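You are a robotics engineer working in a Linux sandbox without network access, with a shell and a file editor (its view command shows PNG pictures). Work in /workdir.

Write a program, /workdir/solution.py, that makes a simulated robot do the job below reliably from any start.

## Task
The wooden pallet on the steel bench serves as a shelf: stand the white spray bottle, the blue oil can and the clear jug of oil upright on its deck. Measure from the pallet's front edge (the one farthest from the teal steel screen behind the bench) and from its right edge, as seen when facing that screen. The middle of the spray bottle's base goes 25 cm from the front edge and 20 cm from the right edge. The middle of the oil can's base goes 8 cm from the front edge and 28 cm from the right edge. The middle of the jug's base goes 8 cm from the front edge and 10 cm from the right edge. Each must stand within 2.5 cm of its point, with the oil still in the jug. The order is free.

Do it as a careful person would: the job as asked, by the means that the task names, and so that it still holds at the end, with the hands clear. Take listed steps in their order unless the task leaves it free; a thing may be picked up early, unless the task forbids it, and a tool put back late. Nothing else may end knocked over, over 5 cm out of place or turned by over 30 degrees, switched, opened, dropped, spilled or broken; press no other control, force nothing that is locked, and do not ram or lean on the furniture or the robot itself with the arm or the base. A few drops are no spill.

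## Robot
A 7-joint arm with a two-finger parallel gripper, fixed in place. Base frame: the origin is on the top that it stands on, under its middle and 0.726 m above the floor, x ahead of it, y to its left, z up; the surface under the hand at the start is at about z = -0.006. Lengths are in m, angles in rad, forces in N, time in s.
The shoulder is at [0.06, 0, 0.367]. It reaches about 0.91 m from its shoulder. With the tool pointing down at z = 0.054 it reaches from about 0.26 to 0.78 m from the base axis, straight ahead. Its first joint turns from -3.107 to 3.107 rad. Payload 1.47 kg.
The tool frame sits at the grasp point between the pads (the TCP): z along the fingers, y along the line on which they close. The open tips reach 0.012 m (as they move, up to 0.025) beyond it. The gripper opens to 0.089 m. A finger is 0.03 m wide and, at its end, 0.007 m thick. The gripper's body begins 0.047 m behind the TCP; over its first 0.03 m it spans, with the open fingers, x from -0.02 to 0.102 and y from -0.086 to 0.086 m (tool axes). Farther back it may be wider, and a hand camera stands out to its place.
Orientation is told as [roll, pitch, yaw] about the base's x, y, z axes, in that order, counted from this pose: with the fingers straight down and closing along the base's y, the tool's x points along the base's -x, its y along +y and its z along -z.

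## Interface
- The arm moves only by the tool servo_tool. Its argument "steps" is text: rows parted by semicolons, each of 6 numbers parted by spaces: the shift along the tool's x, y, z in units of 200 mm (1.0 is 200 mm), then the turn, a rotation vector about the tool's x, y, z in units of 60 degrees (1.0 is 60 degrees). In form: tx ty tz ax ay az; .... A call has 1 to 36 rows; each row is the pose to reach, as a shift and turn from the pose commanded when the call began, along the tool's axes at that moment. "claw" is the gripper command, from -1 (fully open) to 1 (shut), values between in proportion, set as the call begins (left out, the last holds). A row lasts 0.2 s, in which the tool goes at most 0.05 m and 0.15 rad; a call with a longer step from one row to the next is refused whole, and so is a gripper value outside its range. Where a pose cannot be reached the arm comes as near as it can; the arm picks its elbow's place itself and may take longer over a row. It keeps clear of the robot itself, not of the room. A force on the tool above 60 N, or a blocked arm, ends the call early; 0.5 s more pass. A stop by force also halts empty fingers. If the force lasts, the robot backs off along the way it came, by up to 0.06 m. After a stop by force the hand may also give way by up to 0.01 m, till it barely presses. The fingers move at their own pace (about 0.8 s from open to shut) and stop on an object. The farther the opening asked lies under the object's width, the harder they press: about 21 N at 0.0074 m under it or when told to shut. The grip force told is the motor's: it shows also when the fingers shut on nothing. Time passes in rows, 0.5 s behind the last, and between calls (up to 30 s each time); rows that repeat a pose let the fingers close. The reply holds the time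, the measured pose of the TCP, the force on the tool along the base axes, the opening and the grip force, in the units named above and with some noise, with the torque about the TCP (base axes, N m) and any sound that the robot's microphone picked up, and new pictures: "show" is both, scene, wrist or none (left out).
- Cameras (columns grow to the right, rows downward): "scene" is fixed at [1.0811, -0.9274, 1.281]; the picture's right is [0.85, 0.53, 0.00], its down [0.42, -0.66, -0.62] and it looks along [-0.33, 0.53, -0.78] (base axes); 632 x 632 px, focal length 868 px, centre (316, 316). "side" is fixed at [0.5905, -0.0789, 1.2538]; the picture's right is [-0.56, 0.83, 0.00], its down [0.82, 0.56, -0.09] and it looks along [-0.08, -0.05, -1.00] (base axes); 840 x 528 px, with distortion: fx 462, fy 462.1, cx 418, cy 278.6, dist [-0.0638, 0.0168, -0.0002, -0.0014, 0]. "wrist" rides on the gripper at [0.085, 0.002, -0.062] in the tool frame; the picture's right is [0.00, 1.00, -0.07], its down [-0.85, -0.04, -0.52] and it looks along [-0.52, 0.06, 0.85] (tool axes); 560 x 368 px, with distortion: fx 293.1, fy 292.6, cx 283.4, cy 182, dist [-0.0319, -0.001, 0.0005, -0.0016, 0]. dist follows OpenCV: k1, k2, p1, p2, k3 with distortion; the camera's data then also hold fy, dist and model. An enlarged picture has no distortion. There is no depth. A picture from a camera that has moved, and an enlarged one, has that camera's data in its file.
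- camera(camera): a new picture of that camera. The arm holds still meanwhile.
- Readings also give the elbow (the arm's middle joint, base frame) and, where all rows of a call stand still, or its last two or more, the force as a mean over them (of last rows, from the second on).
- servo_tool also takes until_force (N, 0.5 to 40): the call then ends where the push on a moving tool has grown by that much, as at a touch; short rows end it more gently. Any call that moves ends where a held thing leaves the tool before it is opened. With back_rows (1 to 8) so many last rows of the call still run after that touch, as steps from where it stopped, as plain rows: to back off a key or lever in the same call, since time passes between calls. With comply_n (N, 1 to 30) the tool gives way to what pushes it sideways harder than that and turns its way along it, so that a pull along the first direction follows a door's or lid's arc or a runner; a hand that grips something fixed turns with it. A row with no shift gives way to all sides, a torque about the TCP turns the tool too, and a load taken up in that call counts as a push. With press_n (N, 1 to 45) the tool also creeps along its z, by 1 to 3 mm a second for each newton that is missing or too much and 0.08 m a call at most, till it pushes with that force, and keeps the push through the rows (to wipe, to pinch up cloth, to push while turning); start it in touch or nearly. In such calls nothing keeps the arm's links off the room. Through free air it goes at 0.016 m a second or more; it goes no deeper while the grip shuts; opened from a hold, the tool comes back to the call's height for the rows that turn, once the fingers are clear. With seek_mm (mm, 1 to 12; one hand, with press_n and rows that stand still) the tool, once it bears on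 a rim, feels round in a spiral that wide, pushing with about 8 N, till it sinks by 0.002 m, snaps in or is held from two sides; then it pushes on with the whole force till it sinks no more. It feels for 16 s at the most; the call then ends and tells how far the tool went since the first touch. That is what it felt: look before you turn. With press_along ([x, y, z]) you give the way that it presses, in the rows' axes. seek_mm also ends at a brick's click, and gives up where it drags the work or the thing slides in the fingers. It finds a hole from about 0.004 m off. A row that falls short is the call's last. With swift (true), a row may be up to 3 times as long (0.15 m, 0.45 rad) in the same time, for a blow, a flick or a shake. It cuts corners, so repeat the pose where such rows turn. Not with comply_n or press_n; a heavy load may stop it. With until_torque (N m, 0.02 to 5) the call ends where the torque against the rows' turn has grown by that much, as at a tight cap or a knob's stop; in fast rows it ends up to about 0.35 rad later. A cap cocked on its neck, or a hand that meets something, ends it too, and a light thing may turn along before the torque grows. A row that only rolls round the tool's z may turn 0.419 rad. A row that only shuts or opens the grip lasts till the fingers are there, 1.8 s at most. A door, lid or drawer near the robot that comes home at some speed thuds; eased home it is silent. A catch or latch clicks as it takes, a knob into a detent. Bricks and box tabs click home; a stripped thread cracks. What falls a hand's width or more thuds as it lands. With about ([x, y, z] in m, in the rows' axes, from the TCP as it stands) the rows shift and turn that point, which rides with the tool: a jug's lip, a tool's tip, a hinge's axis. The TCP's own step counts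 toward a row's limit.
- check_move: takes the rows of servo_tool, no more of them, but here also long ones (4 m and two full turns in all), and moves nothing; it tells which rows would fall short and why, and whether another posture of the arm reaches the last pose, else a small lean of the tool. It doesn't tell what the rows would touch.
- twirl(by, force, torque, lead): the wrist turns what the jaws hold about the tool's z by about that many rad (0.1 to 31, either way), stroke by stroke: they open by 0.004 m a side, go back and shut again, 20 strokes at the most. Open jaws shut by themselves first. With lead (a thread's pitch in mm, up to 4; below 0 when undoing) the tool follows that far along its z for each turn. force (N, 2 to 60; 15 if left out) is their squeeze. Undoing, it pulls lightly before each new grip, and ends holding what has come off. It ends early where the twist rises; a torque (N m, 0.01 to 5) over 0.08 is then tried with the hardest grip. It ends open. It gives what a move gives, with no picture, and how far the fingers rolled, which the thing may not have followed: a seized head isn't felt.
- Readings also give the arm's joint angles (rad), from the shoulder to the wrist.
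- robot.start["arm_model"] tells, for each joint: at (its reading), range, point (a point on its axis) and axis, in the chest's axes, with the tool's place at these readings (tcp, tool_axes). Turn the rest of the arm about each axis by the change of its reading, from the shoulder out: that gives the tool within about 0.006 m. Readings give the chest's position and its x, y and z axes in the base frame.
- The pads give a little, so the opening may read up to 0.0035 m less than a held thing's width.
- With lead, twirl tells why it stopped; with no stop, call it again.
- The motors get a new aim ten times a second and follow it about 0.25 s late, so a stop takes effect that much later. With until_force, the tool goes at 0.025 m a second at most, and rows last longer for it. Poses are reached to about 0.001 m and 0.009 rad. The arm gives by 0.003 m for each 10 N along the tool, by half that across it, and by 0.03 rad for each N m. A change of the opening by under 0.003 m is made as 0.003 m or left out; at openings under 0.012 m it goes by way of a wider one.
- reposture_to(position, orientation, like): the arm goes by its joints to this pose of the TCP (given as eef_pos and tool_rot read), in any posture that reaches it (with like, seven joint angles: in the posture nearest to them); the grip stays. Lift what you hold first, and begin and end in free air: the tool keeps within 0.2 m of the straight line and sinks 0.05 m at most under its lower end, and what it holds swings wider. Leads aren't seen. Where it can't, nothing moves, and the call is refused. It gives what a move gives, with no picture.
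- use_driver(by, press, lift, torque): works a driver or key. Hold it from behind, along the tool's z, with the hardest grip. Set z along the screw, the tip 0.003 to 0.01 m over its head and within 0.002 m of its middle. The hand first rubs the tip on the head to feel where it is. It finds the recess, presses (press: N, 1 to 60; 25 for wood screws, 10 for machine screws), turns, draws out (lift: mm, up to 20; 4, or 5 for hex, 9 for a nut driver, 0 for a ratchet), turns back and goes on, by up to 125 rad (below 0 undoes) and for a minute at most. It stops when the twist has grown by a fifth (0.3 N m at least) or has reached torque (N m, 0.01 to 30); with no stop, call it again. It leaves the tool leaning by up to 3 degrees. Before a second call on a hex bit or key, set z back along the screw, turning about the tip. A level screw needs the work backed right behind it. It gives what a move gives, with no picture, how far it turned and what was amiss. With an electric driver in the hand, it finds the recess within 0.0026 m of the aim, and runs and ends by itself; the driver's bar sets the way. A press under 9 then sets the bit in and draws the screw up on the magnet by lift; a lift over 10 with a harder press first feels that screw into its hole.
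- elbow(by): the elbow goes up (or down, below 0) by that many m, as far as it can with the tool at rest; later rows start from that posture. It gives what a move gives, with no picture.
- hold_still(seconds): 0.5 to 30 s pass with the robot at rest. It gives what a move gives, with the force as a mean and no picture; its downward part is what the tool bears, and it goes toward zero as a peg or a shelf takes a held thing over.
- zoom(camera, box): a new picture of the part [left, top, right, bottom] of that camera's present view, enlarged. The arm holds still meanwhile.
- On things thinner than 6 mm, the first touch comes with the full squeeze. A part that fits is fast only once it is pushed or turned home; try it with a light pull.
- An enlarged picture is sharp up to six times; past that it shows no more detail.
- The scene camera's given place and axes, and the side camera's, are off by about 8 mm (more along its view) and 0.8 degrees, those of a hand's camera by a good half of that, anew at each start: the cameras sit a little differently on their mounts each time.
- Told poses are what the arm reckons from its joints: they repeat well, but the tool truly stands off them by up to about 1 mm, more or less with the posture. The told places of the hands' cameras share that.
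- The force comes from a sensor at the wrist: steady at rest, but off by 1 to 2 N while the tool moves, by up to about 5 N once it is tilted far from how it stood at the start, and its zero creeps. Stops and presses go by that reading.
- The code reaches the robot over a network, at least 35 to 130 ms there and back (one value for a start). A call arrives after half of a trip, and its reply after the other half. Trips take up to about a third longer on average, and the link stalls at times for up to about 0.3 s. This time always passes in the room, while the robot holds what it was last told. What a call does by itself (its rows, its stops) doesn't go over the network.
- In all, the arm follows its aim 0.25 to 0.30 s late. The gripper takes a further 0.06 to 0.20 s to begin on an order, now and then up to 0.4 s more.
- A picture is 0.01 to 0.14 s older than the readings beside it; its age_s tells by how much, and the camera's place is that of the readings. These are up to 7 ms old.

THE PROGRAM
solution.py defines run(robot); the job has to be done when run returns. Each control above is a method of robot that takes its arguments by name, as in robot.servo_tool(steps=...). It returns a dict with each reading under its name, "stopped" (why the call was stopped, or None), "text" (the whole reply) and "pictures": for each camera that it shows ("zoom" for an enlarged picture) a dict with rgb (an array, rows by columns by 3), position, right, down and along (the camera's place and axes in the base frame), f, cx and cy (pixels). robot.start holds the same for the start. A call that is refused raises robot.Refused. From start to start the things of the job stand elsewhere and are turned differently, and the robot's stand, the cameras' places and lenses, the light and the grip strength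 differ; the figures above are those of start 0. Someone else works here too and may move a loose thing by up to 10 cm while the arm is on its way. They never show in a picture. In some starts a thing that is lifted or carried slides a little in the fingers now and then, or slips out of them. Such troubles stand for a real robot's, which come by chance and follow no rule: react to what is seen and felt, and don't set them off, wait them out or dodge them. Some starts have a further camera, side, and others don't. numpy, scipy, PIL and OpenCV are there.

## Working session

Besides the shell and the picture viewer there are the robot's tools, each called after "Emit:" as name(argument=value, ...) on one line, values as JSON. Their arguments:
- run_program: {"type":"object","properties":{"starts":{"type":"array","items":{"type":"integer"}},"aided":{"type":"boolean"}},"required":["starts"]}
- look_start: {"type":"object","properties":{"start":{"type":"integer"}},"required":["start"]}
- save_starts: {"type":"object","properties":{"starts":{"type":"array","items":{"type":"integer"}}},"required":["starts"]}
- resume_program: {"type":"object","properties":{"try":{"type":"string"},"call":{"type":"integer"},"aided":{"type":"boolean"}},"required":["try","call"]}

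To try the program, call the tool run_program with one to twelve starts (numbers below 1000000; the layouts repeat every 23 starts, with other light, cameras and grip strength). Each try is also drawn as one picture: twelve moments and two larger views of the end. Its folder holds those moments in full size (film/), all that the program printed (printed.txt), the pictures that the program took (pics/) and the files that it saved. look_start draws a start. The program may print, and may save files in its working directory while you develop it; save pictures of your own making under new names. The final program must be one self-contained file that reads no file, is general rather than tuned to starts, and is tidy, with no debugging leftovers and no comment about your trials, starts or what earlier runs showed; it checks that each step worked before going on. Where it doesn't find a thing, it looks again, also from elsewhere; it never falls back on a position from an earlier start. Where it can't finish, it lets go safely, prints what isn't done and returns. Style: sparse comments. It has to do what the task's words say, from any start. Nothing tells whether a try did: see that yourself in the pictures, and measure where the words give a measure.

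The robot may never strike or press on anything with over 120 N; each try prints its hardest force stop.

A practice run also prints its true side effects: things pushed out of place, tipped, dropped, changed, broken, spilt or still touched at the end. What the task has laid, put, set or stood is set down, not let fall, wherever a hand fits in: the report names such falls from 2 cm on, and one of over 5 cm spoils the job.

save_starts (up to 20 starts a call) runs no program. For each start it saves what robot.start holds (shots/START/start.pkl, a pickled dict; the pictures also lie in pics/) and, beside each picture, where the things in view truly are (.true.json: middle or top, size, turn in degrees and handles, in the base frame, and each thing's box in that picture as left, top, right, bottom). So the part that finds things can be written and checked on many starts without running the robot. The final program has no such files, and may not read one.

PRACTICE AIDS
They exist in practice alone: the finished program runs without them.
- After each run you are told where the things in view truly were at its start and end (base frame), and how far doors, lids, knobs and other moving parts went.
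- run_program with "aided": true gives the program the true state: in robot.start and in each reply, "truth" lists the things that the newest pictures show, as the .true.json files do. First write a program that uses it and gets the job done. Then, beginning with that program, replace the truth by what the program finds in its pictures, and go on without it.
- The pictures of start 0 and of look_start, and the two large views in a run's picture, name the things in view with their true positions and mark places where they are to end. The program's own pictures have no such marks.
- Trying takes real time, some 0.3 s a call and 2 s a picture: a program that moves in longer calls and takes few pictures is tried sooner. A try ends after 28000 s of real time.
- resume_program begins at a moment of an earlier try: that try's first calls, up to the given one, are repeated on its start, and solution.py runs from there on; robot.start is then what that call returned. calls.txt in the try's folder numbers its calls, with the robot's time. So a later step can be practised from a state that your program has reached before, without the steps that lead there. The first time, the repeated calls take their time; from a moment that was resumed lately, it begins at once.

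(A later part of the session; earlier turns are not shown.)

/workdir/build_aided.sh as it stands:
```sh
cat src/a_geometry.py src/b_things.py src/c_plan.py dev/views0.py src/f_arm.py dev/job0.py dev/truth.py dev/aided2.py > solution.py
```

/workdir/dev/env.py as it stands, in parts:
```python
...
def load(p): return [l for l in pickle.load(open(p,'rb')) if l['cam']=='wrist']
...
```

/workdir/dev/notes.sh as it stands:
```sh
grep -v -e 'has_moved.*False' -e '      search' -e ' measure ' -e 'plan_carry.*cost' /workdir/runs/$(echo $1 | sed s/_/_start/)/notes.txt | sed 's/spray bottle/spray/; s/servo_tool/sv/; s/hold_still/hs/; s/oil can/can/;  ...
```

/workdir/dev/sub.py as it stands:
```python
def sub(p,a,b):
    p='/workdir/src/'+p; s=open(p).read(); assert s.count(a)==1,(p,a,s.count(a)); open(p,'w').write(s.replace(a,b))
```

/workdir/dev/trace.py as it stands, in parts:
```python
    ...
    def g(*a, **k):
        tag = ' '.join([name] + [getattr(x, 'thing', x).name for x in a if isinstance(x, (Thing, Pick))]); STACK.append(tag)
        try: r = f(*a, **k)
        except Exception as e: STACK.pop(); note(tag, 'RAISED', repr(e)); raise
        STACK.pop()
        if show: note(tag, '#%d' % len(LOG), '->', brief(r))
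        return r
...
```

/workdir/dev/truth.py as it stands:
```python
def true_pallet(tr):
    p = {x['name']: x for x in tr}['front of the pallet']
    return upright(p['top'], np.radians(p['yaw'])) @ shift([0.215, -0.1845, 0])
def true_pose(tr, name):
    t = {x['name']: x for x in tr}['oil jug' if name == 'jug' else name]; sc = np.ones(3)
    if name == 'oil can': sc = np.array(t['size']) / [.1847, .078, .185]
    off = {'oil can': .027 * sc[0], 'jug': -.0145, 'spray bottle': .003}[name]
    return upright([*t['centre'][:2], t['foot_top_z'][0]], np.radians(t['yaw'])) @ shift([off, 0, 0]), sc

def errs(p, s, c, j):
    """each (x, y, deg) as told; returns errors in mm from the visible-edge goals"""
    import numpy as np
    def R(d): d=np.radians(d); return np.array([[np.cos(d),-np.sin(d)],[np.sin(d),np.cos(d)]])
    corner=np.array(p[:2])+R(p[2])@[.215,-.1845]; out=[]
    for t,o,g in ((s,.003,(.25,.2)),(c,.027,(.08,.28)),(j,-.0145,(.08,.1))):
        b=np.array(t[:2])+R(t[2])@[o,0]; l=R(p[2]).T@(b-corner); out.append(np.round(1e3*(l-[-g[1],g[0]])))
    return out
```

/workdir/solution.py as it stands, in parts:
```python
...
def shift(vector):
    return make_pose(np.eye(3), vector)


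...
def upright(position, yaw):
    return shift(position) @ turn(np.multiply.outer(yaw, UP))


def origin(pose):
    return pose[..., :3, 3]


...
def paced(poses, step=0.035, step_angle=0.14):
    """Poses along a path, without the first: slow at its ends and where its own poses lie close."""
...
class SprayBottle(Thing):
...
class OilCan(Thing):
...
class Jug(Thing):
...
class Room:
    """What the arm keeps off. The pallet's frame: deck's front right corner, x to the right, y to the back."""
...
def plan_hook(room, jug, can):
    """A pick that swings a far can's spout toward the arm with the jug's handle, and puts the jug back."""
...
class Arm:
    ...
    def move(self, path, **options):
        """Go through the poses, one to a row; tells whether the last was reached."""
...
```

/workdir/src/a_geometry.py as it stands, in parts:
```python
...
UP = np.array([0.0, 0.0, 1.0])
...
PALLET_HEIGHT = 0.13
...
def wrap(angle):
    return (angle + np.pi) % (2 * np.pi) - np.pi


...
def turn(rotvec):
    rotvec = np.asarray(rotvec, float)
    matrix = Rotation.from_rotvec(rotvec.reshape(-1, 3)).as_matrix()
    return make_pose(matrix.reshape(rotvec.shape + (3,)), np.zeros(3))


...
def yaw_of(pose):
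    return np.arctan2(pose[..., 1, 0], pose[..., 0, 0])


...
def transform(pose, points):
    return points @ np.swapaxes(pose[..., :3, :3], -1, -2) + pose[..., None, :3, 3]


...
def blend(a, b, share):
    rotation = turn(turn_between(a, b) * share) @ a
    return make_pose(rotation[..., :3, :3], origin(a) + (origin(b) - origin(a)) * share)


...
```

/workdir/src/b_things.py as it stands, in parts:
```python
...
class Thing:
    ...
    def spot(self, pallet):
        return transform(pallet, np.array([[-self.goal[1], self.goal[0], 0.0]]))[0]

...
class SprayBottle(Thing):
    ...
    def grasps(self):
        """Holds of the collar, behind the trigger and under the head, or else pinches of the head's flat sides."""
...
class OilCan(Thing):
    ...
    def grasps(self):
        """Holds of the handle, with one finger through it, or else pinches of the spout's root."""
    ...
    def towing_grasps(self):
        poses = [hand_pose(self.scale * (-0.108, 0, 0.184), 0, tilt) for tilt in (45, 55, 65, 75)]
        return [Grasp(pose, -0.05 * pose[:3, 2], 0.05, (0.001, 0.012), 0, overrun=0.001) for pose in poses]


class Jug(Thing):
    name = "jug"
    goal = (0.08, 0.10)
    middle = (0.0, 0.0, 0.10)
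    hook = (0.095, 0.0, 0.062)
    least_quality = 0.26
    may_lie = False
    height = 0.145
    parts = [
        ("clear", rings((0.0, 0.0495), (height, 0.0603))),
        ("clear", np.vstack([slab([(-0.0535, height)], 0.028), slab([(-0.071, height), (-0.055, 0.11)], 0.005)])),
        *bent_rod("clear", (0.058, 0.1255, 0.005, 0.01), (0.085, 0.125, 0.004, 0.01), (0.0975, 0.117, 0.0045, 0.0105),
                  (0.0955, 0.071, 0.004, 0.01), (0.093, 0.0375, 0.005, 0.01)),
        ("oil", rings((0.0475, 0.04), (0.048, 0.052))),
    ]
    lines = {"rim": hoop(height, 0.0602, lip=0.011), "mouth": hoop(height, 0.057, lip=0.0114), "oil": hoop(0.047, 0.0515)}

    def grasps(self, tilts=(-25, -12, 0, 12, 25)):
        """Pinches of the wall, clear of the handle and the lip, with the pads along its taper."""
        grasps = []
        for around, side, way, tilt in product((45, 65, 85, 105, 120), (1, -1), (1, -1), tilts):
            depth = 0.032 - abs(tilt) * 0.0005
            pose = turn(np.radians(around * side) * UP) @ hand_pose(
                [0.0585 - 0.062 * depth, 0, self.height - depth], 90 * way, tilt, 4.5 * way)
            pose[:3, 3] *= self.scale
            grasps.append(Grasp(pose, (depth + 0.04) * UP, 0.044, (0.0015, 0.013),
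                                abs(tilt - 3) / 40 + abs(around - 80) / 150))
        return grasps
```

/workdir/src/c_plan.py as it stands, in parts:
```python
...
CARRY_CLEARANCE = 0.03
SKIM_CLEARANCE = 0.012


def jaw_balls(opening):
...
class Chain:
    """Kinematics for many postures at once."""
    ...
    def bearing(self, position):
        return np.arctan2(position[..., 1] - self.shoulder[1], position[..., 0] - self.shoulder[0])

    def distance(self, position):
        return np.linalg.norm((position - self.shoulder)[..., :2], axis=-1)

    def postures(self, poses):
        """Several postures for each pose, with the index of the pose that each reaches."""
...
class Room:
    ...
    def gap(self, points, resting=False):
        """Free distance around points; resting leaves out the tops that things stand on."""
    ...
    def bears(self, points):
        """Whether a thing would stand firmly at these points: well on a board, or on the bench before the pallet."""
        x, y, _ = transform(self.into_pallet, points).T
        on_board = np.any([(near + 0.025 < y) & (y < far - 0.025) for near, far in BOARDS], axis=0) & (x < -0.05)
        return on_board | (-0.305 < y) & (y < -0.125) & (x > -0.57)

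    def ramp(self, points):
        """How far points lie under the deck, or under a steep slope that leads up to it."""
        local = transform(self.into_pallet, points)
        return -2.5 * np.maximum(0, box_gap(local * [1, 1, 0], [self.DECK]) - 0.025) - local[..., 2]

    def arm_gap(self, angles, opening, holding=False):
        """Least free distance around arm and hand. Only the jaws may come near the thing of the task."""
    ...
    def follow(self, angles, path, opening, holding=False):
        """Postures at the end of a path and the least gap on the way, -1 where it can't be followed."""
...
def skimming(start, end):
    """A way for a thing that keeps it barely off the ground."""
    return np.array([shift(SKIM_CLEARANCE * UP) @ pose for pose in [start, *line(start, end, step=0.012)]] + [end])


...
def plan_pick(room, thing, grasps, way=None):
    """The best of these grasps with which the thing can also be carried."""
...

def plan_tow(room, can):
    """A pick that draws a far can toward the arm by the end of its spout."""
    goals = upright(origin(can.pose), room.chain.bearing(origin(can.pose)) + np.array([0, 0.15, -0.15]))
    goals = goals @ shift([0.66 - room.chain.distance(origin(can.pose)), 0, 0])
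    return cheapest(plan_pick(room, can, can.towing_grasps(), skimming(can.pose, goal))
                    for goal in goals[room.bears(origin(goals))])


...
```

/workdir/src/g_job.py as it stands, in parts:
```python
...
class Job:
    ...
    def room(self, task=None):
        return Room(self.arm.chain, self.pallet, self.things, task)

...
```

```bash
cd /workdir && ls runs/023_start1013 runs/023_start1013/film; cat runs/023_start1013/printed.txt; sh dev/notes.sh 023_1013 | head -120; cat dev/thook.py
```

```text
runs/023_start1013:
calls.txt
film
film.png
notes.txt
pics
printed.txt
solution.py
trace.pkl

runs/023_start1013/film:
00_0s.png
01_25s.png
02_60s.png
03_93s.png
04_120s.png
05_160s.png
06_189s.png
07_258s.png
08_304s.png
09_379s.png
10_446s.png
11_543s.png
spray bottle: the spray bottle isn't where it was
oil can: it left the hand
The spray bottle stands 0 mm from its point.
The oil can stands 1 mm from its point.
The jug stands 9 mm from its point.
 13.3 survey #5 -> 
 13.3 spot_pallet #5 -> [0.458 0.187 0.125] yaw -135.0 q 0.54
 25.1 fit_pallet #8 -> [0.461 0.188 0.123] yaw -133.8 q 1.52
 25.1 search spray #8 -> at [ 0.258 0.441 -0.007] yaw -131 lean 0 s [1. 1.] q 1.05
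 25.1 search spray #8 -> at [0.465 0.77 0.022] yaw 146 lean 91 s [1. 1.] q 0.30
 25.1 search can #8 -> at [ 0.657 0.71 -0.007] yaw -51 lean 0 s [1. 1.] q 0.53
 25.1 search can #8 -> at [ 0.654 0.707 -0. ] yaw -45 lean 3 s [1. 1.] q 0.65
 25.1 search jug #8 -> at [ 0.341 0.14 -0.007] yaw -138 lean 0 s [1. 1.] q 0.59
 48.7 search spray #10 -> at [ 0.256 0.441 -0.007] yaw -132 lean 0 s [1.01 0.98] q 0.90
 48.7 search spray #10 -> at [0.423 0.485 0.047] yaw 67 lean 56 s [1. 1.] q 0.17
 60.1 search can #12 -> at [ 0.657 0.712 -0.007] yaw -47 lean 0 s [1.06 1.03] q 0.78
 60.1 search can #12 -> at [0.658 0.707 0.003] yaw -47 lean 2 s [1. 1.] q 0.63
 70.3 search jug #14 -> at [ 0.342 0.141 -0.007] yaw -138 lean 0 s [1. 1.] q 0.56
 70.3 plan spray #14 -> cost 1.57 [0.001 0.003 0.207] [ 0.087 -0.996 -0.035]
 83.9 approach spray sv [0.3064, 0.4017, 0.1998] w 0.0888 g 0.0 F [0.5, -0.3, 0.2] M [-0.01, -0.03, 0.02]
 86.6 approach spray sv [0.3064, 0.4016, 0.1997] w 0.0452 g 0.0 F [0.5, -0.5, 0.6] M [-0.05, -0.07, 0.0]
 89.6 approach spray sv [0.2575, 0.4379, 0.1997] w 0.0452 g 0.0 F [0.1, -0.2, 0.3] M [-0.04, -0.05, 0.0]
 89.6 has_moved spray #17 -> True
 89.6 watch spray RAISED Setback("the spray bottle isn't where it was")
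 92.7 approach spray sv [0.3058, 0.4021, 0.2007] w 0.0452 g 0.0 F [0.3, -0.2, 0.3] M [-0.03, -0.05, 0.02]
 92.7 approach spray RAISED Setback("the spray bottle isn't where it was")
 103.8 search spray #19 -> at [ 0.256 0.441 -0.007] yaw -132 lean 0 s [1.01 0.98] q 0.90
 103.8 search spray #19 -> at [0.383 0.59 0.025] yaw 15 lean 47 s [1.01 0.98] q 0.19
 114.8 search can #21 -> at [ 0.659 0.712 -0.007] yaw -47 lean 0 s [1.05 1.04] q 0.87
 114.8 search can #21 -> at [ 0.659 0.712 -0.007] yaw -47 lean 0 s [1.06 1.03] q 0.85
 125.8 search jug #23 -> at [ 0.342 0.14 -0.007] yaw -137 lean 0 s [1. 1.] q 0.55
 125.8 plan spray #23 -> cost 1.66 [0.002 0.003 0.206] [-0.174 -0.984 -0.035]
 139.8 approach spray sv [0.2946, 0.3906, 0.1993] w 0.0888 g 0.1 F [0.9, -0.5, 0.4] M [-0.03, -0.03, 0.07]
 142.8 approach spray sv [0.2943, 0.3904, 0.1995] w 0.0448 g 0.0 F [0.4, -0.6, 0.4] M [-0.05, -0.05, 0.0]
 145.8 approach spray sv [0.257, 0.4377, 0.199] w 0.0448 g 0.0 F [0.3, -0.6, 0.1] M [0.0, -0.01, -0.01]
 147.9 carry spray hs [0.2572, 0.4375, 0.1991] w 0.0448 g 0.1 F [0.2, -0.6, 0.2] M [-0.02, -0.02, -0.02]
 149.0 carry spray hs [0.2572, 0.4375, 0.1991] w 0.0448 g 0.0 F [0.5, -0.6, 0.1] M [-0.02, -0.01, 0.01]
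 150.1 carry spray hs [0.2572, 0.4375, 0.1991] w 0.0448 g 0.0 F [0.3, -0.3, 0.2] M [-0.03, -0.02, 0.02]
 151.2 carry spray hs [0.2572, 0.4375, 0.1991] w 0.0448 g 0.2 F [0.2, -0.6, 0.1] M [-0.01, -0.01, -0.02]
 152.3 carry spray hs [0.2572, 0.4375, 0.1991] w 0.0448 g 0.2 F [0.4, -0.7, 0.3] M [-0.03, -0.03, -0.02]
 153.9 carry spray sv [0.2575, 0.4376, 0.1992] w 0.032 g 27.9 F [1.5, 0.6, 0.9] M [-0.03, -0.01, -0.01]
 159.9 carry spray sv [0.776, 0.1575, 0.36] w 0.032 g 27.9 F [0.1, -0.5, -7.6] M [-0.07, 0.06, 0.04]
 161.0 carry spray hs [0.776, 0.1575, 0.3598] w 0.032 g 28.3 F [0.2, -0.7, -7.7] M [-0.05, 0.05, 0.07]
 162.1 touch_down hs [0.776, 0.1575, 0.3599] w 0.032 g 28.3 F [0.1, -0.6, -7.9] M [-0.02, 0.03, 0.06]
 164.5 STOPPED stopped in row 9: the force on the tool changed by as much as was asked; the commanded pos
 164.5 touch_down sv [0.7771, 0.1568, 0.3291] w 0.032 g 27.5 F [0.6, -0.9, -3.4] M [-0.03, 0.0, 0.07]
 165.6 touch_down hs [0.777, 0.157, 0.3291] w 0.032 g 27.9 F [0.8, -1.0, -4.3] M [-0.01, -0.03, 0.09]
 167.2 let_go spray sv [0.7769, 0.1572, 0.329] w 0.0448 g 0.1 F [-0.5, 0.0, 0.4] M [-0.02, 0.0, 0.05]
 168.2 let_go spray sv [0.7768, 0.1566, 0.3224] w 0.0448 g 0.0 F [0.1, -0.7, 0.3] M [-0.04, 0.03, 0.07]
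 169.2 let_go spray hs [0.7768, 0.1568, 0.3229] w 0.0448 g 0.1 F [0.0, -0.7, 0.0] M [0.0, 0.02, 0.06]
 170.3 let_go spray hs [0.7768, 0.1568, 0.3229] w 0.0448 g 0.1 F [0.2, -0.6, 0.1] M [-0.01, 0.02, 0.08]
 171.4 let_go spray hs [0.7768, 0.1568, 0.3229] w 0.0448 g 0.1 F [0.2, -0.7, -0.1] M [0.01, 0.01, 0.08]
 172.5 let_go spray hs [0.7768, 0.1568, 0.3229] w 0.0448 g 0.0 F [0.3, -0.9, 0.1] M [-0.02, 0.02, 0.11]
 173.6 let_go spray hs [0.7768, 0.1568, 0.3229] w 0.0448 g 0.0 F [0.2, -0.5, 0.3] M [-0.03, 0.03, 0.07]
 176.2 let_go spray sv [0.7467, 0.1056, 0.3225] w 0.0448 g 0.0 F [0.2, -0.4, 0.5] M [-0.06, 0.05, 0.06]
 177.0 let_go spray sv [0.7466, 0.1056, 0.3283] w 0.0448 g 0.1 F [0.0, -0.1, -0.1] M [0.01, 0.0, 0.01]
 178.8 let_go spray sv [0.7466, 0.1056, 0.3283] w 0.0 g 22.7 F [0.3, -0.5, 0.0] M [0.01, 0.01, 0.08]
 188.8 search spray #28 -> at [0.78 0.16 0.123] yaw 161 lean 0 s [1.01 0.99] q 0.95
 188.8 search spray #28 -> at [0.78 0.159 0.123] yaw 160 lean 0 s [1.01 0.98] q 0.96
 188.8 plan_carry jug #28 -> None
 188.8 plan_carry jug #28 -> None
 188.8 plan_carry jug #28 -> None
 188.8 plan can #28 -> cost 2.84 [ 0.005 -0.058 0.137] [ 0.712 0.117 -0.693] ASIDE
 226.8 approach jug sv [0.2994, 0.1799, 0.1785] w 0.0884 g 0.0 F [0.3, -0.3, 0.0] M [0.03, 0.02, -0.04]
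 229.8 approach jug sv [0.2992, 0.1799, 0.1786] w 0.044 g 0.0 F [0.4, -0.6, 0.2] M [0.07, 0.04, -0.08]
 232.3 approach jug sv [0.2989, 0.1798, 0.1296] w 0.044 g 0.0 F [0.3, -0.6, 0.2] M [0.07, 0.02, -0.05]
 234.4 carry jug hs [0.2989, 0.1796, 0.1297] w 0.044 g 0.0 F [0.4, -0.6, 0.1] M [0.06, 0.03, -0.06]
 236.2 carry jug sv [0.299, 0.1795, 0.1295] w 0.008 g 27.8 F [1.1, -0.9, 0.3] M [0.18, 0.12, -0.09]
 244.9 carry jug sv [0.5751, 0.6637, 0.3086] w 0.008 g 27.9 F [0.8, -0.8, -4.9] M [-0.11, -0.11, 0.1]
 253.5 carry jug sv [0.4613, 0.3946, 0.1591] w 0.0076 g 27.6 F [0.7, -1.0, -4.9] M [0.22, -0.1, 0.03]
 257.0 carry jug sv [0.298, 0.1801, 0.1592] w 0.0076 g 27.5 F [0.3, 0.3, -5.1] M [0.16, 0.23, -0.03]
 258.1 carry jug hs [0.2984, 0.18, 0.1597] w 0.0076 g 27.8 F [0.4, -0.3, -4.8] M [0.2, 0.24, -0.07]
 259.2 touch_down hs [0.2984, 0.18, 0.1597] w 0.0076 g 27.7 F [0.6, -0.4, -4.7] M [0.22, 0.25, -0.08]
 260.9 STOPPED stopped in row 6: the force on the tool changed by as much as was asked; the commanded pos
 260.9 touch_down sv [0.2982, 0.1805, 0.1421] w 0.0076 g 27.9 F [0.4, -0.5, -3.5] M [0.2, 0.21, -0.07]
 261.9 touch_down hs [0.2983, 0.1805, 0.1421] w 0.0076 g 27.5 F [0.7, -0.2, -4.4] M [0.13, 0.27, -0.07]
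 263.0 STOPPED stopped in row 2: the force on the tool changed by as much as was asked; the commanded pos
 263.0 touch_down sv [0.2981, 0.1804, 0.1421] w 0.0076 g 28.4 F [0.6, -0.6, -3.9] M [0.16, 0.23, -0.08]
 264.3 touch_down hs [0.2981, 0.1805, 0.1421] w 0.0076 g 28.0 F [0.5, -0.4, -4.2] M [0.18, 0.22, -0.06]
 266.9 let_go jug sv [0.2993, 0.1798, 0.142] w 0.0444 g 0.0 F [0.6, -0.2, 0.0] M [0.02, 0.06, -0.06]
 268.5 let_go jug sv [0.2994, 0.1794, 0.191] w 0.0444 g 0.2 F [0.4, -0.5, 0.0] M [0.04, 0.04, -0.07]
 280.6 search jug #33 -> at [ 0.338 0.142 -0.007] yaw -141 lean 0 s [1. 1.] q 0.57
 290.7 search can #35 -> None
 290.7 search can #35 -> None
 297.1 search can #37 -> at [ 0.573 0.516 -0.007] yaw 91 lean 0 s [1.05 1.04] q 0.26
 297.1 search can #37 -> at [0.602 0.56 0.042] yaw 133 lean 92 s [1.05 1.04] q 1.15
 305.5 search can #39 -> at [ 0.587 0.528 -0.007] yaw -133 lean 0 s [1. 1.01] q 0.19
 305.5 search can #39 -> at [0.601 0.56 0.033] yaw -34 lean 89 s [1.05 1.04] q 0.67
 305.5 plan can #39 -> cost 10.81 [-0.014 0.004 0.16 ] [ 0.112 -0.985 -0.133]
 316.4 approach can sv [0.5185, 0.4156, 0.1014] w 0.0888 g 0.0 F [0.8, -0.4, 0.1] M [0.05, 0.11, 0.02]
 318.4 approach can sv [0.518, 0.415, 0.1003] w 0.04 g 0.1 F [0.8, -0.3, 0.0] M [0.03, 0.13, 0.03]
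 321.4 approach can sv [0.5045, 0.4333, 0.0448] w 0.04 g 0.0 F [0.7, -0.4, 0.1] M [0.04, 0.1, 0.02]
 323.2 carry can hs [0.5048, 0.4323, 0.0446] w 0.04 g 0.0 F [0.6, -0.3, -0.1] M [0.03, 0.09, 0.02]
 324.9 carry can sv [0.505, 0.4323, 0.0448] w 0.0112 g 28.2 F [1.1, -0.2, 0.6] M [0.03, 0.08, 0.03]
 336.0 STOPPED stopped in row 17: the held thing left the tool; the commanded pose is now the measured on
 336.0 carry can sv [0.5306, 0.5909, 0.1612] w 0.0 g 21.9 F [1.2, -0.3, 0.2] M [-0.01, 0.1, 0.12]
 337.1 carry can hs [0.5307, 0.5909, 0.1612] w 0.0 g 21.2 F [0.9, -0.6, -0.2] M [0.05, 0.08, 0.08]
 337.1 carry can RAISED Setback('it left the hand')
 338.9 let_go can sv [0.5307, 0.5909, 0.1611] w 0.04 g 0.1 F [0.7, -0.6, -0.1] M [0.04, 0.06, 0.07]
 340.7 let_go can sv [0.5474, 0.5439, 0.1953] w 0.04 g 0.0 F [0.8, -0.5, 0.2] M [-0.01, 0.08, 0.08]
 350.8 search can #44 -> at [ 0.518 0.575 -0.007] yaw 145 lean 0 s [1. 1.01] q 0.21
 350.8 search can #44 -> at [0.544 0.546 0.036] yaw -138 lean 92 s [1.05 1.04] q 0.87
 358.6 search can #46 -> at [ 0.506 0.591 -0.007] yaw -48 lean 0 s [0.98 1. ] q 0.20
 358.6 search can #46 -> at [0.544 0.545 0.032] yaw -140 lean 90 s [1.05 1.04] q 0.82
 370.8 search spray #48 -> at [0.78 0.16 0.123] yaw 161 lean 0 s [1.01 0.98] q 0.94
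 370.8 search spray #48 -> at [0.78 0.159 0.124] yaw 161 lean 0 s [1.01 0.99] q 0.95
 380.2 search jug #50 -> at [ 0.338 0.142 -0.007] yaw -141 lean 0 s [1. 1.] q 0.55
 380.2 plan can #50 -> cost 10.99 [-0.013 0.004 0.159] [ 0. -1. -0.]
 390.9 approach can sv [0.4282, 0.6546, 0.0946] w 0.0884 g 0.1 F [0.3, -0.5, -0.5] M [0.06, 0.02, 0.03]
 392.9 approach can sv [0.4282, 0.6546, 0.0947] w 0.04 g 0.2 F [0.5, -0.4, -0.3] M [0.04, 0.07, 0.04]
 395.9 approach can sv [0.4493, 0.6724, 0.042] w 0.04 g 0.1 F [0.6, -0.3, 0.4] M [0.02, 0.1, 0.04]
 397.6 carry can hs [0.4492, 0.6723, 0.0414] w 0.04 g 0.0 F [0.6, -0.3, -0.2] M [0.02, 0.08, 0.04]
 399.4 carry can sv [0.4492, 0.6723, 0.0417] w 0.0108 g 27.4 F [0.7, -0.3, 0.0] M [0.04, 0.11, 0.04]
 410.8 carry can sv [0.5129, 0.5545, 0.1639] w 0.0108 g 28.0 F [0.7, -0.3, -2.2] M [-0.05, -0.04, 0.08]
 411.9 carry can hs [0.5132, 0.5544, 0.1639] w 0.0108 g 27.9 F [0.5, -0.3, -1.8] M [-0.08, 0.01, 0.07]
 413.0 touch_down hs [0.5132, 0.5544, 0.1638] w 0.0108 g 27.6 F [0.2, -0.3, -2.1] M [-0.06, -0.03, 0.06]
 414.7 STOPPED stopped in row 6: the force on the tool changed by as much as was asked; the commanded pos
 414.7 touch_down sv [0.514, 0.5549, 0.153] w 0.0108 g 27.7 F [0.9, -0.6, -0.1] M [-0.01, -0.07, 0.16]
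 415.8 touch_down hs [0.5141, 0.5549, 0.1531] w 0.0108 g 27.8 F [0.8, -0.2, -0.1] M [-0.02, -0.09, 0.09]
 417.4 let_go can sv [0.5141, 0.5549, 0.1531] w 0.04 g 0.1 F [0.4, -0.2, -0.2] M [0.01, -0.04, 0.05]
 419.4 let_go can sv [0.4593, 0.5287, 0.1537] w 0.04 g 0.1 F [1.0, -0.4, -0.1] M [-0.01, -0.01, 0.12]
 431.2 search can #55 -> at [ 0.504 0.572 -0.007] yaw 112 lean 0 s [1.06 1.03] q 0.78
 431.2 search can #55 -> at [ 0.504 0.572 -0.005] yaw 112 lean 0 s [1.05 1.04] q 0.88
 431.2 plan can #55 -> cost 2.25 [0.066 0.006 0.072] [ 0. -0.94 -0.342]
 440.6 approach can sv [0.4302, 0.6135, 0.0826] w 0.0884 g 0.0 F [0.6, -0.7, 0.0] M [0.01, 0.04, 0.12]
import pickle,json,time,sys
exec(''.join(open(f'/workdir/src/{f}.py').read() for f in ['a_geometry','b_things','c_plan']))
np.set_printoptions(precision=3,suppress=True,linewidth=170)
exec(open('/workdir/dev/truth.py').read())
def ds(p):
    if not p: return 'None'
    z=p.grasp.pose[:3,2]; return 'c%.2f %s az%.0f t%.0f'%(p.cost,origin(p.grasp.pose),np.degrees(np.arctan2(z[1],z[0])),np.degrees(np.arccos(-z[2])))
i=1
s=pickle.load(open(f'shots/{i}/start.pkl','rb')); ch=Chain(s)
tr=json.load(open(f'shots/{i}/pics/000_scene.true.json'))['things']
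things=b,c,j=[SprayBottle(),OilCan(),Jug()]; pal=true_pallet(tr); ip=np.linalg.inv(pal)
for t in things: t.pose,t.scale=true_pose(tr,t.name)
b.pose=upright(b.spot(pal),ch.bearing(b.spot(pal))+np.pi)
t0=time.time(); p=plan_hook(Room(ch,pal,[b,j],j),j,c); print(ds(p),time.time()-t0, p and len(paced(p.way)))
P=c.pose
for a in (0,40,55,70,85,97):
    c.pose=P@turn(np.radians(a)*UP); p=plan_tow(Room(ch,pal,things,c),c); print(a,ds(p),p and origin(ip@p.way[-1]))
c.pose=p.way[-1]; room=Room(ch,pal,things,c); gs=c.grasps(); f=[g for g in gs if g.firm]; print(ds(plan_pick(room,c,f)),ds(plan_shift(room,c,gs,f)))
```

```bash
cd /workdir && grep -n -E " (22[0-9]|23[0-9]|24[0-9]|25[0-9])\.[0-9]" runs/023_start1013/calls.txt | cut -c1-160; head -3 runs/023_start1013/calls.txt | cut -c1-200; python3 - <<'E'
import json
for i in (1,24):
    tr=json.load(open(f'shots/{i}/pics/000_scene.true.json'))['things']
    for t in tr: print(i,{k:v for k,v in t.items() if k in('name','centre','top','yaw','size')})
E
```

```text
96:96 220.7 s reposture_to
97:97 223.1 s reposture_to
98:98 223.2 s camera
99:99 226.8 s servo_tool
100:100 226.9 s camera
101:101 229.8 s servo_tool
102:102 232.3 s servo_tool
103:103 232.4 s camera
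104:104 234.4 s hold_still
105:105 236.2 s servo_tool
106:106 244.9 s servo_tool
107:107 253.5 s servo_tool
108:108 257.0 s servo_tool
109:109 258.1 s hold_still
110:110 259.2 s hold_still
1 4.8 s reposture_to
2 4.9 s camera
3 6.5 s reposture_to
1 {'name': 'spray bottle', 'centre': [0.257, 0.443, 0.13], 'size': [0.111, 0.058, 0.27], 'yaw': -132.0}
1 {'name': 'front of the pallet', 'top': [0.743, 0.215, 0.125], 'size': [0.26, 0.32], 'yaw': -134.0}
1 {'name': 'oil can', 'centre': [0.637, 0.734, 0.092], 'size': [0.194, 0.081, 0.194], 'yaw': -47.0}
1 {'name': 'oil jug', 'centre': [0.331, 0.13, 0.067], 'size': [0.173, 0.12, 0.145], 'yaw': -138.0}
1 {'name': 'steel sleeve', 'centre': [0.469, -0.028, 0.085], 'size': [0.08, 0.024, 0.024], 'yaw': -166.0}
1 {'name': 'steel sleeve', 'centre': [0.477, 0.03, 0.07], 'size': [0.08, 0.024, 0.024], 'yaw': -1.0}
1 {'name': 'steel sleeve', 'centre': [0.474, 0.058, 0.065], 'size': [0.08, 0.024, 0.024], 'yaw': 52.0}
1 {'name': 'rusty steel sleeve', 'centre': [0.453, -0.075, 0.088], 'size': [0.08, 0.024, 0.024], 'yaw': -152.0}
1 {'name': 'steel sleeve', 'centre': [0.39, -0.021, 0.049], 'size': [0.08, 0.024, 0.024], 'yaw': 57.0}
1 {'name': 'spray bottle trigger', 'centre': [0.282, 0.47, 0.22]}
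24 {'name': 'spray bottle', 'centre': [0.257, 0.443, 0.13], 'size': [0.111, 0.058, 0.27], 'yaw': -132.0}
24 {'name': 'front of the pallet', 'top': [0.743, 0.215, 0.125], 'size': [0.26, 0.32], 'yaw': -134.0}
24 {'name': 'oil can', 'centre': [0.637, 0.734, 0.092], 'size': [0.194, 0.081, 0.194], 'yaw': -47.0}
24 {'name': 'oil jug', 'centre': [0.331, 0.13, 0.067], 'size': [0.173, 0.12, 0.145], 'yaw': -138.0}
24 {'name': 'steel sleeve', 'centre': [0.469, -0.028, 0.085], 'size': [0.08, 0.024, 0.024], 'yaw': -166.0}
24 {'name': 'rusty steel sleeve', 'centre': [0.454, -0.075, 0.088], 'size': [0.08, 0.024, 0.024], 'yaw': -152.0}
24 {'name': 'steel sleeve', 'centre': [0.477, 0.03, 0.07], 'size': [0.08, 0.024, 0.024], 'yaw': -1.0}
24 {'name': 'steel sleeve', 'centre': [0.474, 0.058, 0.065], 'size': [0.08, 0.024, 0.024], 'yaw': 52.0}
24 {'name': 'steel sleeve', 'centre': [0.472, -0.018, 0.063], 'size': [0.08, 0.024, 0.024], 'yaw': -29.0}
24 {'name': 'steel sleeve', 'centre': [0.44, -0.046, 0.062], 'size': [0.08, 0.024, 0.024], 'yaw': -1.0}
24 {'name': 'steel sleeve', 'centre': [0.522, -0.025, 0.076], 'size': [0.08, 0.024, 0.024], 'yaw': -103.0}
```

View /workdir/runs/023_start1013/film/06_189s.png

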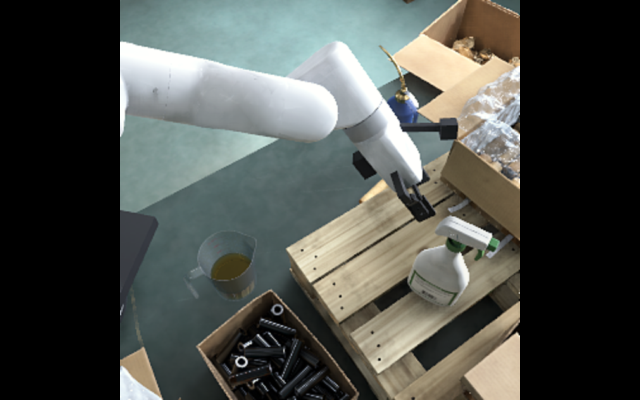

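```bash
cd /workdir && cp -r src dev/src_v023 && cat > dev/hookexp.py <<'E'

np.set_printoptions(precision=3, suppress=True, linewidth=170)
def run(robot):
    class R: pass
    st = dict(robot.start); st.update(robot.hold_still(seconds=.5))
    r = R(); r.start = st; r.servo_tool = robot.servo_tool; r.hold_still = robot.hold_still
    arm = Arm(r); ch = arm.chain
    pal = upright([0.461, 0.188, 0.123], np.radians(-133.8))
    b, c, j = SprayBottle(), OilCan(), Jug()
    b.pose = upright([0.78, 0.16, 0.123], np.radians(161))
    c.pose = upright([0.659, 0.712, -0.007], np.radians(-47)); c.scale = np.array([1.05, 1.04, 1.05])
    j.pose = upright([0.342, 0.14, -0.007], np.radians(-137))
    c.spout = SPOUT
    p = plan_hook(Room(ch, pal, [b, j], j), j, c)
    held = np.linalg.inv(j.pose) @ arm.tool
    way = p.way
    hk = origin(way @ shift(j.hook)); d = np.linalg.norm((hk - origin(c.pose))[:, :2], axis=1)
    low = np.flatnonzero(np.abs(d + SPOUT[0] * 1.05) + np.abs(hk[:, 2] - (SPOUT[2] * 1.05 - 0.007)) < 1e-4)
    a, e = low[0], low[-1]
    def show(tag):
        o = robot.camera(camera='scene'); t = [t for t in o['truth'] if t['name'] == 'oil can']
        h = origin(np.linalg.inv(c.pose) @ arm.tool @ np.linalg.inv(held) @ shift(j.hook))
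        print(tag, 'hook in can', h, [(t['centre'], t['yaw'], t.get('tilt')) for t in t], [(t['centre'], t['yaw'], t.get('tilt')) for t in o['truth'] if t['name'] == 'oil jug'], arm.force)
    arm.move(paced([arm.aim, *(way[:a + 1] @ held)])); show('in')
    for k in range(a + 1, e + 6, 2):
        arm.move(list(way[k:k + 2] @ held)); show(k - a)
E
(cat src/[a-g]*.py dev/hookexp.py; echo 'SPOUT=(-0.085,0,0.182)') > solution.py
```

```text
(no output)
```

Emit:
resume_program(try="023_start1013", call=105, aided=true)

```text
start 1013: the program ran to its end; ended at 269 s after 32 calls; force stops 0; side effects: oil jug is still touched; picture: runs/024_start1013/film.png
truly, at the start (base frame, m): spray bottle middle [0.257, 0.443, 0.13], turned -132.0 degrees; front of the pallet top [0.743, 0.215, 0.125], turned -134.0 degrees; oil can middle [0.637, 0.734, 0.092], turned -47.0 degrees; oil jug middle [0.331, 0.13, 0.067], turned -138.0 degrees; spray bottle trigger middle [0.282, 0.47, 0.22], turned to -0.0 degrees (shut 0.0, open 20.0)
truly, at the end (base frame, m): spray bottle middle [0.782, 0.159, 0.26], turned 160.0 degrees; front of the pallet top [0.743, 0.215, 0.125], turned -134.0 degrees; oil can middle [0.593, 0.551, 0.09], turned -23.0 degrees; oil jug middle [0.485, 0.539, 0.117], turned 35.0 degrees; loose paper wrapper middle [0.631, 0.445, 0.005], its own corners [[0.649, 0.491, -0.001], [0.594, 0.412, -0.001], [0.621, 0.393, -0.005], [0.677, 0.472, -0.004]], 37% lying open; paper wrapper middle [0.832, 0.471, 0.14], its own corners [[0.852, 0.516, 0.144], [0.795, 0.44, 0.144], [0.813, 0.424, 0.133], [0.871, 0.501, 0.135]], 30% lying open; lined carton near flap middle [0.817, 0.586, 0.27], turned to 186.0 degrees (shut 0.0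, open 186.0); paper wrapper middle [0.844, 0.46, 0.16], its own corners [[0.824, 0.415, 0.162], [0.879, 0.492, 0.162], [0.865, 0.506, 0.154], [0.805, 0.432, 0.155]], 29% lying open; paper wrapper middle [0.858, 0.45, 0.14], its own corners [[0.838, 0.404, 0.145], [0.896, 0.481, 0.144], [0.878, 0.496, 0.133], [0.82, 0.419, 0.135]], 29% lying open; paper wrapper middle [0.868, 0.443, 0.161], its own corners [[0.889, 0.487, 0.166], [0.833, 0.411, 0.165], [0.848, 0.397, 0.153], [0.907, 0.472, 0.152]], 28% lying open; paper wrapper middle [0.881, 0.433, 0.14], its own corners [[0.901, 0.478, 0.144], [0.844, 0.402, 0.144], [0.862, 0.386, 0.133], [0.92, 0.463, 0.135]], 28% lying open; paper wrapper middle [0.893, 0.551, 0.141], its own corners [[0.912, 0.597, 0.143], [0.856, 0.52, 0.143], [0.875, 0.504, 0.134], [0.932, 0.581, 0.138]], 29% lying open; paper wrapper middle [0.906, 0.413, 0.14], its own corners [[0.885, 0.368, 0.146], [0.942, 0.444, 0.145], [0.926, 0.458, 0.133], [0.868, 0.382, 0.133]], 29% lying open; paper wrapper middle [0.919, 0.53, 0.14], its own corners [[0.898, 0.486, 0.146], [0.955, 0.562, 0.145], [0.94, 0.576, 0.133], [0.881, 0.499, 0.133]], 29% lying open; paper wrapper middle [0.916, 0.404, 0.161], its own corners [[0.897, 0.359, 0.163], [0.951, 0.436, 0.163], [0.937, 0.45, 0.155], [0.877, 0.375, 0.155]], 28% lying open; paper wrapper middle [0.927, 0.521, 0.161], its own corners [[0.949, 0.565, 0.168], [0.892, 0.489, 0.167], [0.905, 0.477, 0.151], [0.964, 0.552, 0.153]], 28% lying open
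truly, parts that move: spray bottle trigger turns from 0 (shut) to 20 (open) degrees: -0 at the start, -0 to -0 on the way, -0 at the end; flapped carton left flap turns from 0 (shut) to 130 (open) degrees: 130 at the start, 130 to 130 on the way, 130 at the end; lined carton right flap turns from 0 (shut) to 256 (open) degrees: 256 at the start, 256 to 256 on the way, 256 at the end; lined carton near flap turns from 0 (shut) to 186 (open) degrees: 186 at the start, 186 to 186 on the way, 186 at the end; waste carton right flap turns from 0 (shut) to 174 (open) degrees: 174 at the start, 174 to 174 on the way, 174 at the end
in hook in can [-0.087  0.02   0.189] [([0.637, 0.734, 0.092], -47.0, 0)] [([0.558, 0.736, 0.187], 35.0, 1)] [ 0.7 -0.7 -4.9]
1 hook in can [-0.088  0.012  0.19 ] [([0.637, 0.734, 0.092], -47.0, 0)] [([0.551, 0.732, 0.188], 35.0, 1)] [ 0.5 -0.6 -4.9]
3 hook in can [-0.089 -0.004  0.19 ] [([0.631, 0.73, 0.092], -41.0, 0)] [([0.539, 0.721, 0.185], 34.0, 1)] [ 0.6 -0.6 -5.2]
5 hook in can [-0.087 -0.02   0.19 ] [([0.624, 0.724, 0.092], -31.0, 0)] [([0.529, 0.709, 0.186], 34.0, 1)] [ 0.5 -0.4 -4.7]
7 hook in can [-0.082 -0.036  0.189] [([0.617, 0.715, 0.092], -19.0, 0)] [([0.52, 0.694, 0.185], 34.0, 1)] [ 0.6 -0.6 -4.9]
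9 hook in can [-0.075 -0.05   0.19 ] [([0.613, 0.703, 0.092], -13.0, 0)] [([0.515, 0.679, 0.185], 34.0, 1)] [ 0.4 -0.1 -4.8]
11 hook in can [-0.064 -0.063  0.19 ] [([0.612, 0.687, 0.092], -13.0, 0)] [([0.513, 0.663, 0.185], 35.0, 1)] [ 0.6 -0.5 -4.7]
13 hook in can [-0.051 -0.073  0.19 ] [([0.612, 0.671, 0.092], -13.0, 0)] [([0.514, 0.646, 0.186], 34.0, 1)] [ 0.4 -0.8 -4.8]
15 hook in can [-0.037 -0.081  0.19 ] [([0.613, 0.656, 0.092], -13.0, 0)] [([0.518, 0.631, 0.186], 35.0, 1)] [ 0.8 -0.5 -4.9]
17 hook in can [-0.021 -0.087  0.191] [([0.617, 0.641, 0.092], -14.0, 0)] [([0.524, 0.616, 0.186], 34.0, 1)] [ 0.4 -0.7 -4.8]
19 hook in can [-0.006 -0.089  0.19 ] [([0.62, 0.629, 0.092], -14.0, 0)] [([0.534, 0.602, 0.186], 35.0, 1)] [ 0.4 -0.5 -4.9]
21 hook in can [ 0.011 -0.089  0.19 ] [([0.622, 0.619, 0.092], -15.0, 0)] [([0.545, 0.591, 0.186], 34.0, 1)] [ 0.3 -0.7 -5. ]
23 hook in can [ 0.01  -0.118  0.191] [([0.608, 0.598, 0.092], -14.0, 0)] [([0.523, 0.572, 0.186], 35.0, 1)] [ 0.5 -0.6 -4.8]
25 hook in can [ 0.007 -0.169  0.181] [([0.59, 0.562, 0.092], -12.0, 0)] [([0.484, 0.539, 0.177], 35.0, 1)] [ 0.5 -0.6 -5. ]
27 hook in can [ 0.008 -0.168  0.121] [([0.593, 0.551, 0.09], -23.0, 16)] [([0.485, 0.539, 0.117], 35.0, 1)] [ 1.3 -1.  -4.7]
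```

```bash
cd /workdir && python3 - <<'E'
exec(open('dev/sub.py').read())
s=open('src/c_plan.py').read()
s=s[:s.index('def plan_tow(')]+'''def nearer_places(room, thing):
    """Poses on the bench within easy reach, with x toward the thing."""
    place = origin(thing.pose)
    poses = upright(place, room.chain.bearing(place) + np.array([0, 0.15, -0.15]))
    poses = poses @ shift([EASY_REACH - room.chain.distance(place), 0, 0])
    return poses[room.bears(origin(poses))]


def plan_tow(room, can):
    """A pick that draws a far can nearer by the end of its spout."""
    return cheapest(plan_pick(room, can, can.towing_grasps(), skimming(can.pose, place))
                    for place in nearer_places(room, can))


def plan_hook(room, jug, can):
    """A pick that draws a far can nearer with its spout wedged behind the jug's handle, and puts the jug back."""
    def hooked(pose, skew):
        return pose @ upright(can.scale * can.spout, side * (np.pi / 2 - skew)) @ shift(-jug.scale * jug.hook)

    side, picks = np.sign(wrap(room.chain.bearing(origin(can.pose)) - yaw_of(can.pose))), []
    for place, skew, sense in product(nearer_places(room, can), (0.3, 0, -0.3), (1, -1)):
        end = place @ turn(-side * np.pi / 2 * UP)
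        squared = upright(origin(blend(can.pose, end, 0.2)), yaw_of(end))
        tow = [hooked(can.pose, skew), hooked(squared, jug.wedging), hooked(end, jug.wedging), hooked(end, 0.2)]
        aside = shift(-0.08 * place[:3, 0]) @ tow[-1]
        spin = (yaw_of(aside) - yaw_of(jug.pose)) % (2 * np.pi * sense)
        out = upright(np.linspace(origin(jug.pose), origin(aside), 24), yaw_of(jug.pose) + np.linspace(0, spin, 24))
        out[:, 2, 3] = room.pallet[2, 3] - PALLET_HEIGHT
        out[:, 2, 3] += room.ramp(transform(out, jug.coarse_skin)).max(1).clip(0) + CARRY_CLEARANCE
        aside, before, after = shift(0.05 * UP) @ np.array([aside, tow[0], tow[-1]])
        legs = [out[-1], aside, before, *tow, after, aside, out[-1]]
        way = [pose for a, b in zip(legs, legs[1:]) for pose in paced([a, b], step=0.012, step_angle=0.06)]
        picks.append(plan_pick(room, jug, jug.grasps((25, 32, 39, 46)), np.array([*out, *way, *out[::-1], jug.pose])))
    return cheapest(picks)
'''
s=s.replace("SKIM_CLEARANCE = 0.012\n","SKIM_CLEARANCE = 0.012\nEASY_REACH = 0.70\n")
open('src/c_plan.py','w').write(s)
sub('b_things.py','''    hook = (0.095, 0.0, 0.062)
''','''    hook = (0.074, 0.0, 0.062)  # in the gap behind the handle
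    wedging = 0.73  # the skew at which a rod jams in that gap
''')
E
cat > dev/thook.py <<'E'
import pickle,json,time,sys
exec(''.join(open(f'/workdir/src/{f}.py').read() for f in ['a_geometry','b_things','c_plan']))
np.set_printoptions(precision=3,suppress=True,linewidth=170)
exec(open('/workdir/dev/truth.py').read())
def ds(p):
    if not p: return 'None'
    z=p.grasp.pose[:3,2]; return 'c%.2f %s az%.0f t%.0f'%(p.cost,origin(p.grasp.pose),np.degrees(np.arctan2(z[1],z[0])),np.degrees(np.arccos(-z[2])))
i=1
s=pickle.load(open(f'shots/{i}/start.pkl','rb')); ch=Chain(s)
tr=json.load(open(f'shots/{i}/pics/000_scene.true.json'))['things']
things=b,c,j=[SprayBottle(),OilCan(),Jug()]; pal=true_pallet(tr); ip=np.linalg.inv(pal)
for t in things: t.pose,t.scale=true_pose(tr,t.name)
b.pose=upright(b.spot(pal),ch.bearing(b.spot(pal))+np.pi)
_c=cheapest
def cheapest(ps):
    ps=list(ps); print([ds(p) for p in ps]); return _c(ps)
t0=time.time(); p=plan_hook(Room(ch,pal,[b,j],j),j,c); print(ds(p),time.time()-t0, p and len(paced(p.way)))
E
OMP_NUM_THREADS=1 python3 dev/thook.py
```

```text
['None', 'None', 'None', 'None', 'None', 'None', 'None', 'None', 'None', 'None', 'None', 'None', 'None', 'None', 'None', 'None', 'None', 'None']
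None 7.13373064994812 None
```

```bash
cd /workdir && cat >> dev/thook.py <<'E'
def plan_pick(room,jug,gs,way):
    held=np.array([g.pose for g in gs]); far=np.argmax(ch.distance(origin(way@shift(jug.hook)))-.01*way[:,2,3])
    idx,ang=ch.postures(way[far]@held); gap=room.arm_gap(ang,.044,True) if len(idx) else np.zeros(0)
    sw=room.gap(transform(way,jug.coarse_skin),True).min(1)
    print(len(way),'yaw %.0f'%np.degrees(yaw_of(way[far])),len(set(idx)),len(set(idx[gap>.008])),'swept %.3f at %d'%(sw.min(),sw.argmin()),far, ch.distance(origin(way[far]@held)).min())
plan_hook(Room(ch,pal,[b,j],j),j,c)
E
OMP_NUM_THREADS=1 python3 dev/thook.py
```

```text
['None', 'None', 'None', 'None', 'None', 'None', 'None', 'None', 'None', 'None', 'None', 'None', 'None', 'None', 'None', 'None', 'None', 'None']
None 7.063808441162109 None
169 yaw 26 2 2 swept 0.015 at 168 75 0.8306389240599579
169 yaw 26 2 2 swept 0.015 at 168 75 0.8306389240599579
173 yaw 43 7 7 swept 0.015 at 172 74 0.833961843027639
173 yaw 43 7 7 swept 0.015 at 172 74 0.833961843027639
178 yaw 60 8 8 swept 0.015 at 177 74 0.8392040126662257
178 yaw 60 8 8 swept 0.015 at 177 74 0.8392040126662257
170 yaw 26 2 2 swept 0.015 at 169 76 0.8306389240599579
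170 yaw 26 2 2 swept 0.015 at 169 76 0.8306389240599579
171 yaw 43 7 7 swept 0.015 at 170 75 0.833961843027639
171 yaw 43 7 7 swept 0.015 at 170 75 0.833961843027639
176 yaw 60 8 8 swept 0.015 at 175 75 0.8392040126662257
176 yaw 60 8 8 swept 0.015 at 175 75 0.8392040126662257
169 yaw 26 2 2 swept 0.015 at 168 73 0.8306389240599579
169 yaw 26 2 2 swept 0.015 at 168 73 0.8306389240599579
174 yaw 43 7 7 swept 0.015 at 173 73 0.833961843027639
174 yaw 43 7 7 swept 0.015 at 173 73 0.833961843027639
180 yaw 60 8 8 swept 0.015 at 179 74 0.8392040126662257
180 yaw 60 8 8 swept 0.015 at 179 74 0.8392040126662257
['None', 'None', 'None', 'None', 'None', 'None', 'None', 'None', 'None', 'None', 'None', 'None', 'None', 'None', 'None', 'None', 'None', 'None']
```

```bash
cd /workdir && python3 - <<'E'
s=open('dev/thook.py').read(); s=s[:s.index('def plan_pick(')]
open('dev/thook.py','w').write(s)
open('dev/thook2.py','w').write(s[:s.index('t0=time')]+'''
def plan_pick(room,jug,gs,way):
    held=np.array([g.pose for g in gs]); idx,ang=ch.postures(jug.pose@held); live=np.ones(len(idx),bool); out=[]
    for k,w in enumerate(way):
        ang,gap=room.follow(ang,[w@held[idx]],.044,True); n=live.sum(); un=(live&(gap<=-1)).sum(); live&=gap>.008
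        if live.sum()<n*.7: out.append((k,int(live.sum()),int(un)))
    print(len(way),out)
plan_hook(Room(ch,pal,[b,j],j),j,c)
''')
E
OMP_NUM_THREADS=1 python3 dev/thook2.py
```

```text
169 [(0, 243, 54), (64, 7, 4), (65, 4, 3), (66, 1, 3), (67, 0, 1)]
169 [(0, 243, 54), (52, 11, 5), (56, 4, 2), (63, 1, 2), (65, 0, 1)]
173 [(0, 243, 54), (66, 7, 4), (67, 4, 3), (84, 2, 2), (85, 1, 1), (101, 0, 0)]
173 [(0, 243, 54), (55, 5, 4), (57, 3, 2), (62, 2, 1), (63, 1, 1), (64, 0, 1)]
178 [(0, 243, 54), (67, 8, 9), (84, 5, 3), (90, 1, 3), (107, 0, 0)]
178 [(0, 243, 54), (57, 4, 2), (60, 2, 1), (62, 0, 2)]
170 [(0, 243, 54), (62, 6, 5), (65, 3, 2), (66, 0, 3)]
170 [(0, 243, 54), (64, 5, 5), (66, 3, 2), (68, 2, 1), (69, 1, 1), (93, 0, 0)]
171 [(0, 243, 54), (67, 2, 3), (68, 0, 2)]
171 [(0, 243, 54), (64, 5, 4), (65, 3, 2), (66, 2, 1), (67, 1, 1), (95, 0, 0)]
176 [(0, 243, 54), (68, 2, 8), (90, 1, 1), (175, 0, 0)]
176 [(0, 243, 54), (63, 2, 7), (65, 1, 1), (66, 0, 1)]
169 [(0, 243, 54), (62, 9, 7), (64, 2, 5), (65, 1, 1), (99, 0, 0)]
169 [(0, 243, 54), (49, 7, 4), (53, 3, 2), (55, 1, 2), (61, 0, 1)]
174 [(0, 243, 54), (65, 8, 8), (79, 3, 3), (80, 1, 2)]
174 [(0, 243, 54), (50, 8, 4), (53, 4, 2), (55, 2, 1), (56, 1, 1), (61, 0, 1)]
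180 [(0, 243, 54), (67, 10, 10), (82, 5, 3), (86, 0, 5)]
180 [(0, 243, 54), (54, 3, 2), (56, 2, 1), (57, 1, 1), (60, 0, 1)]
['None', 'None', 'None', 'None', 'None', 'None', 'None', 'None', 'None', 'None', 'None', 'None', 'None', 'None', 'None', 'None', 'None', 'None']
```

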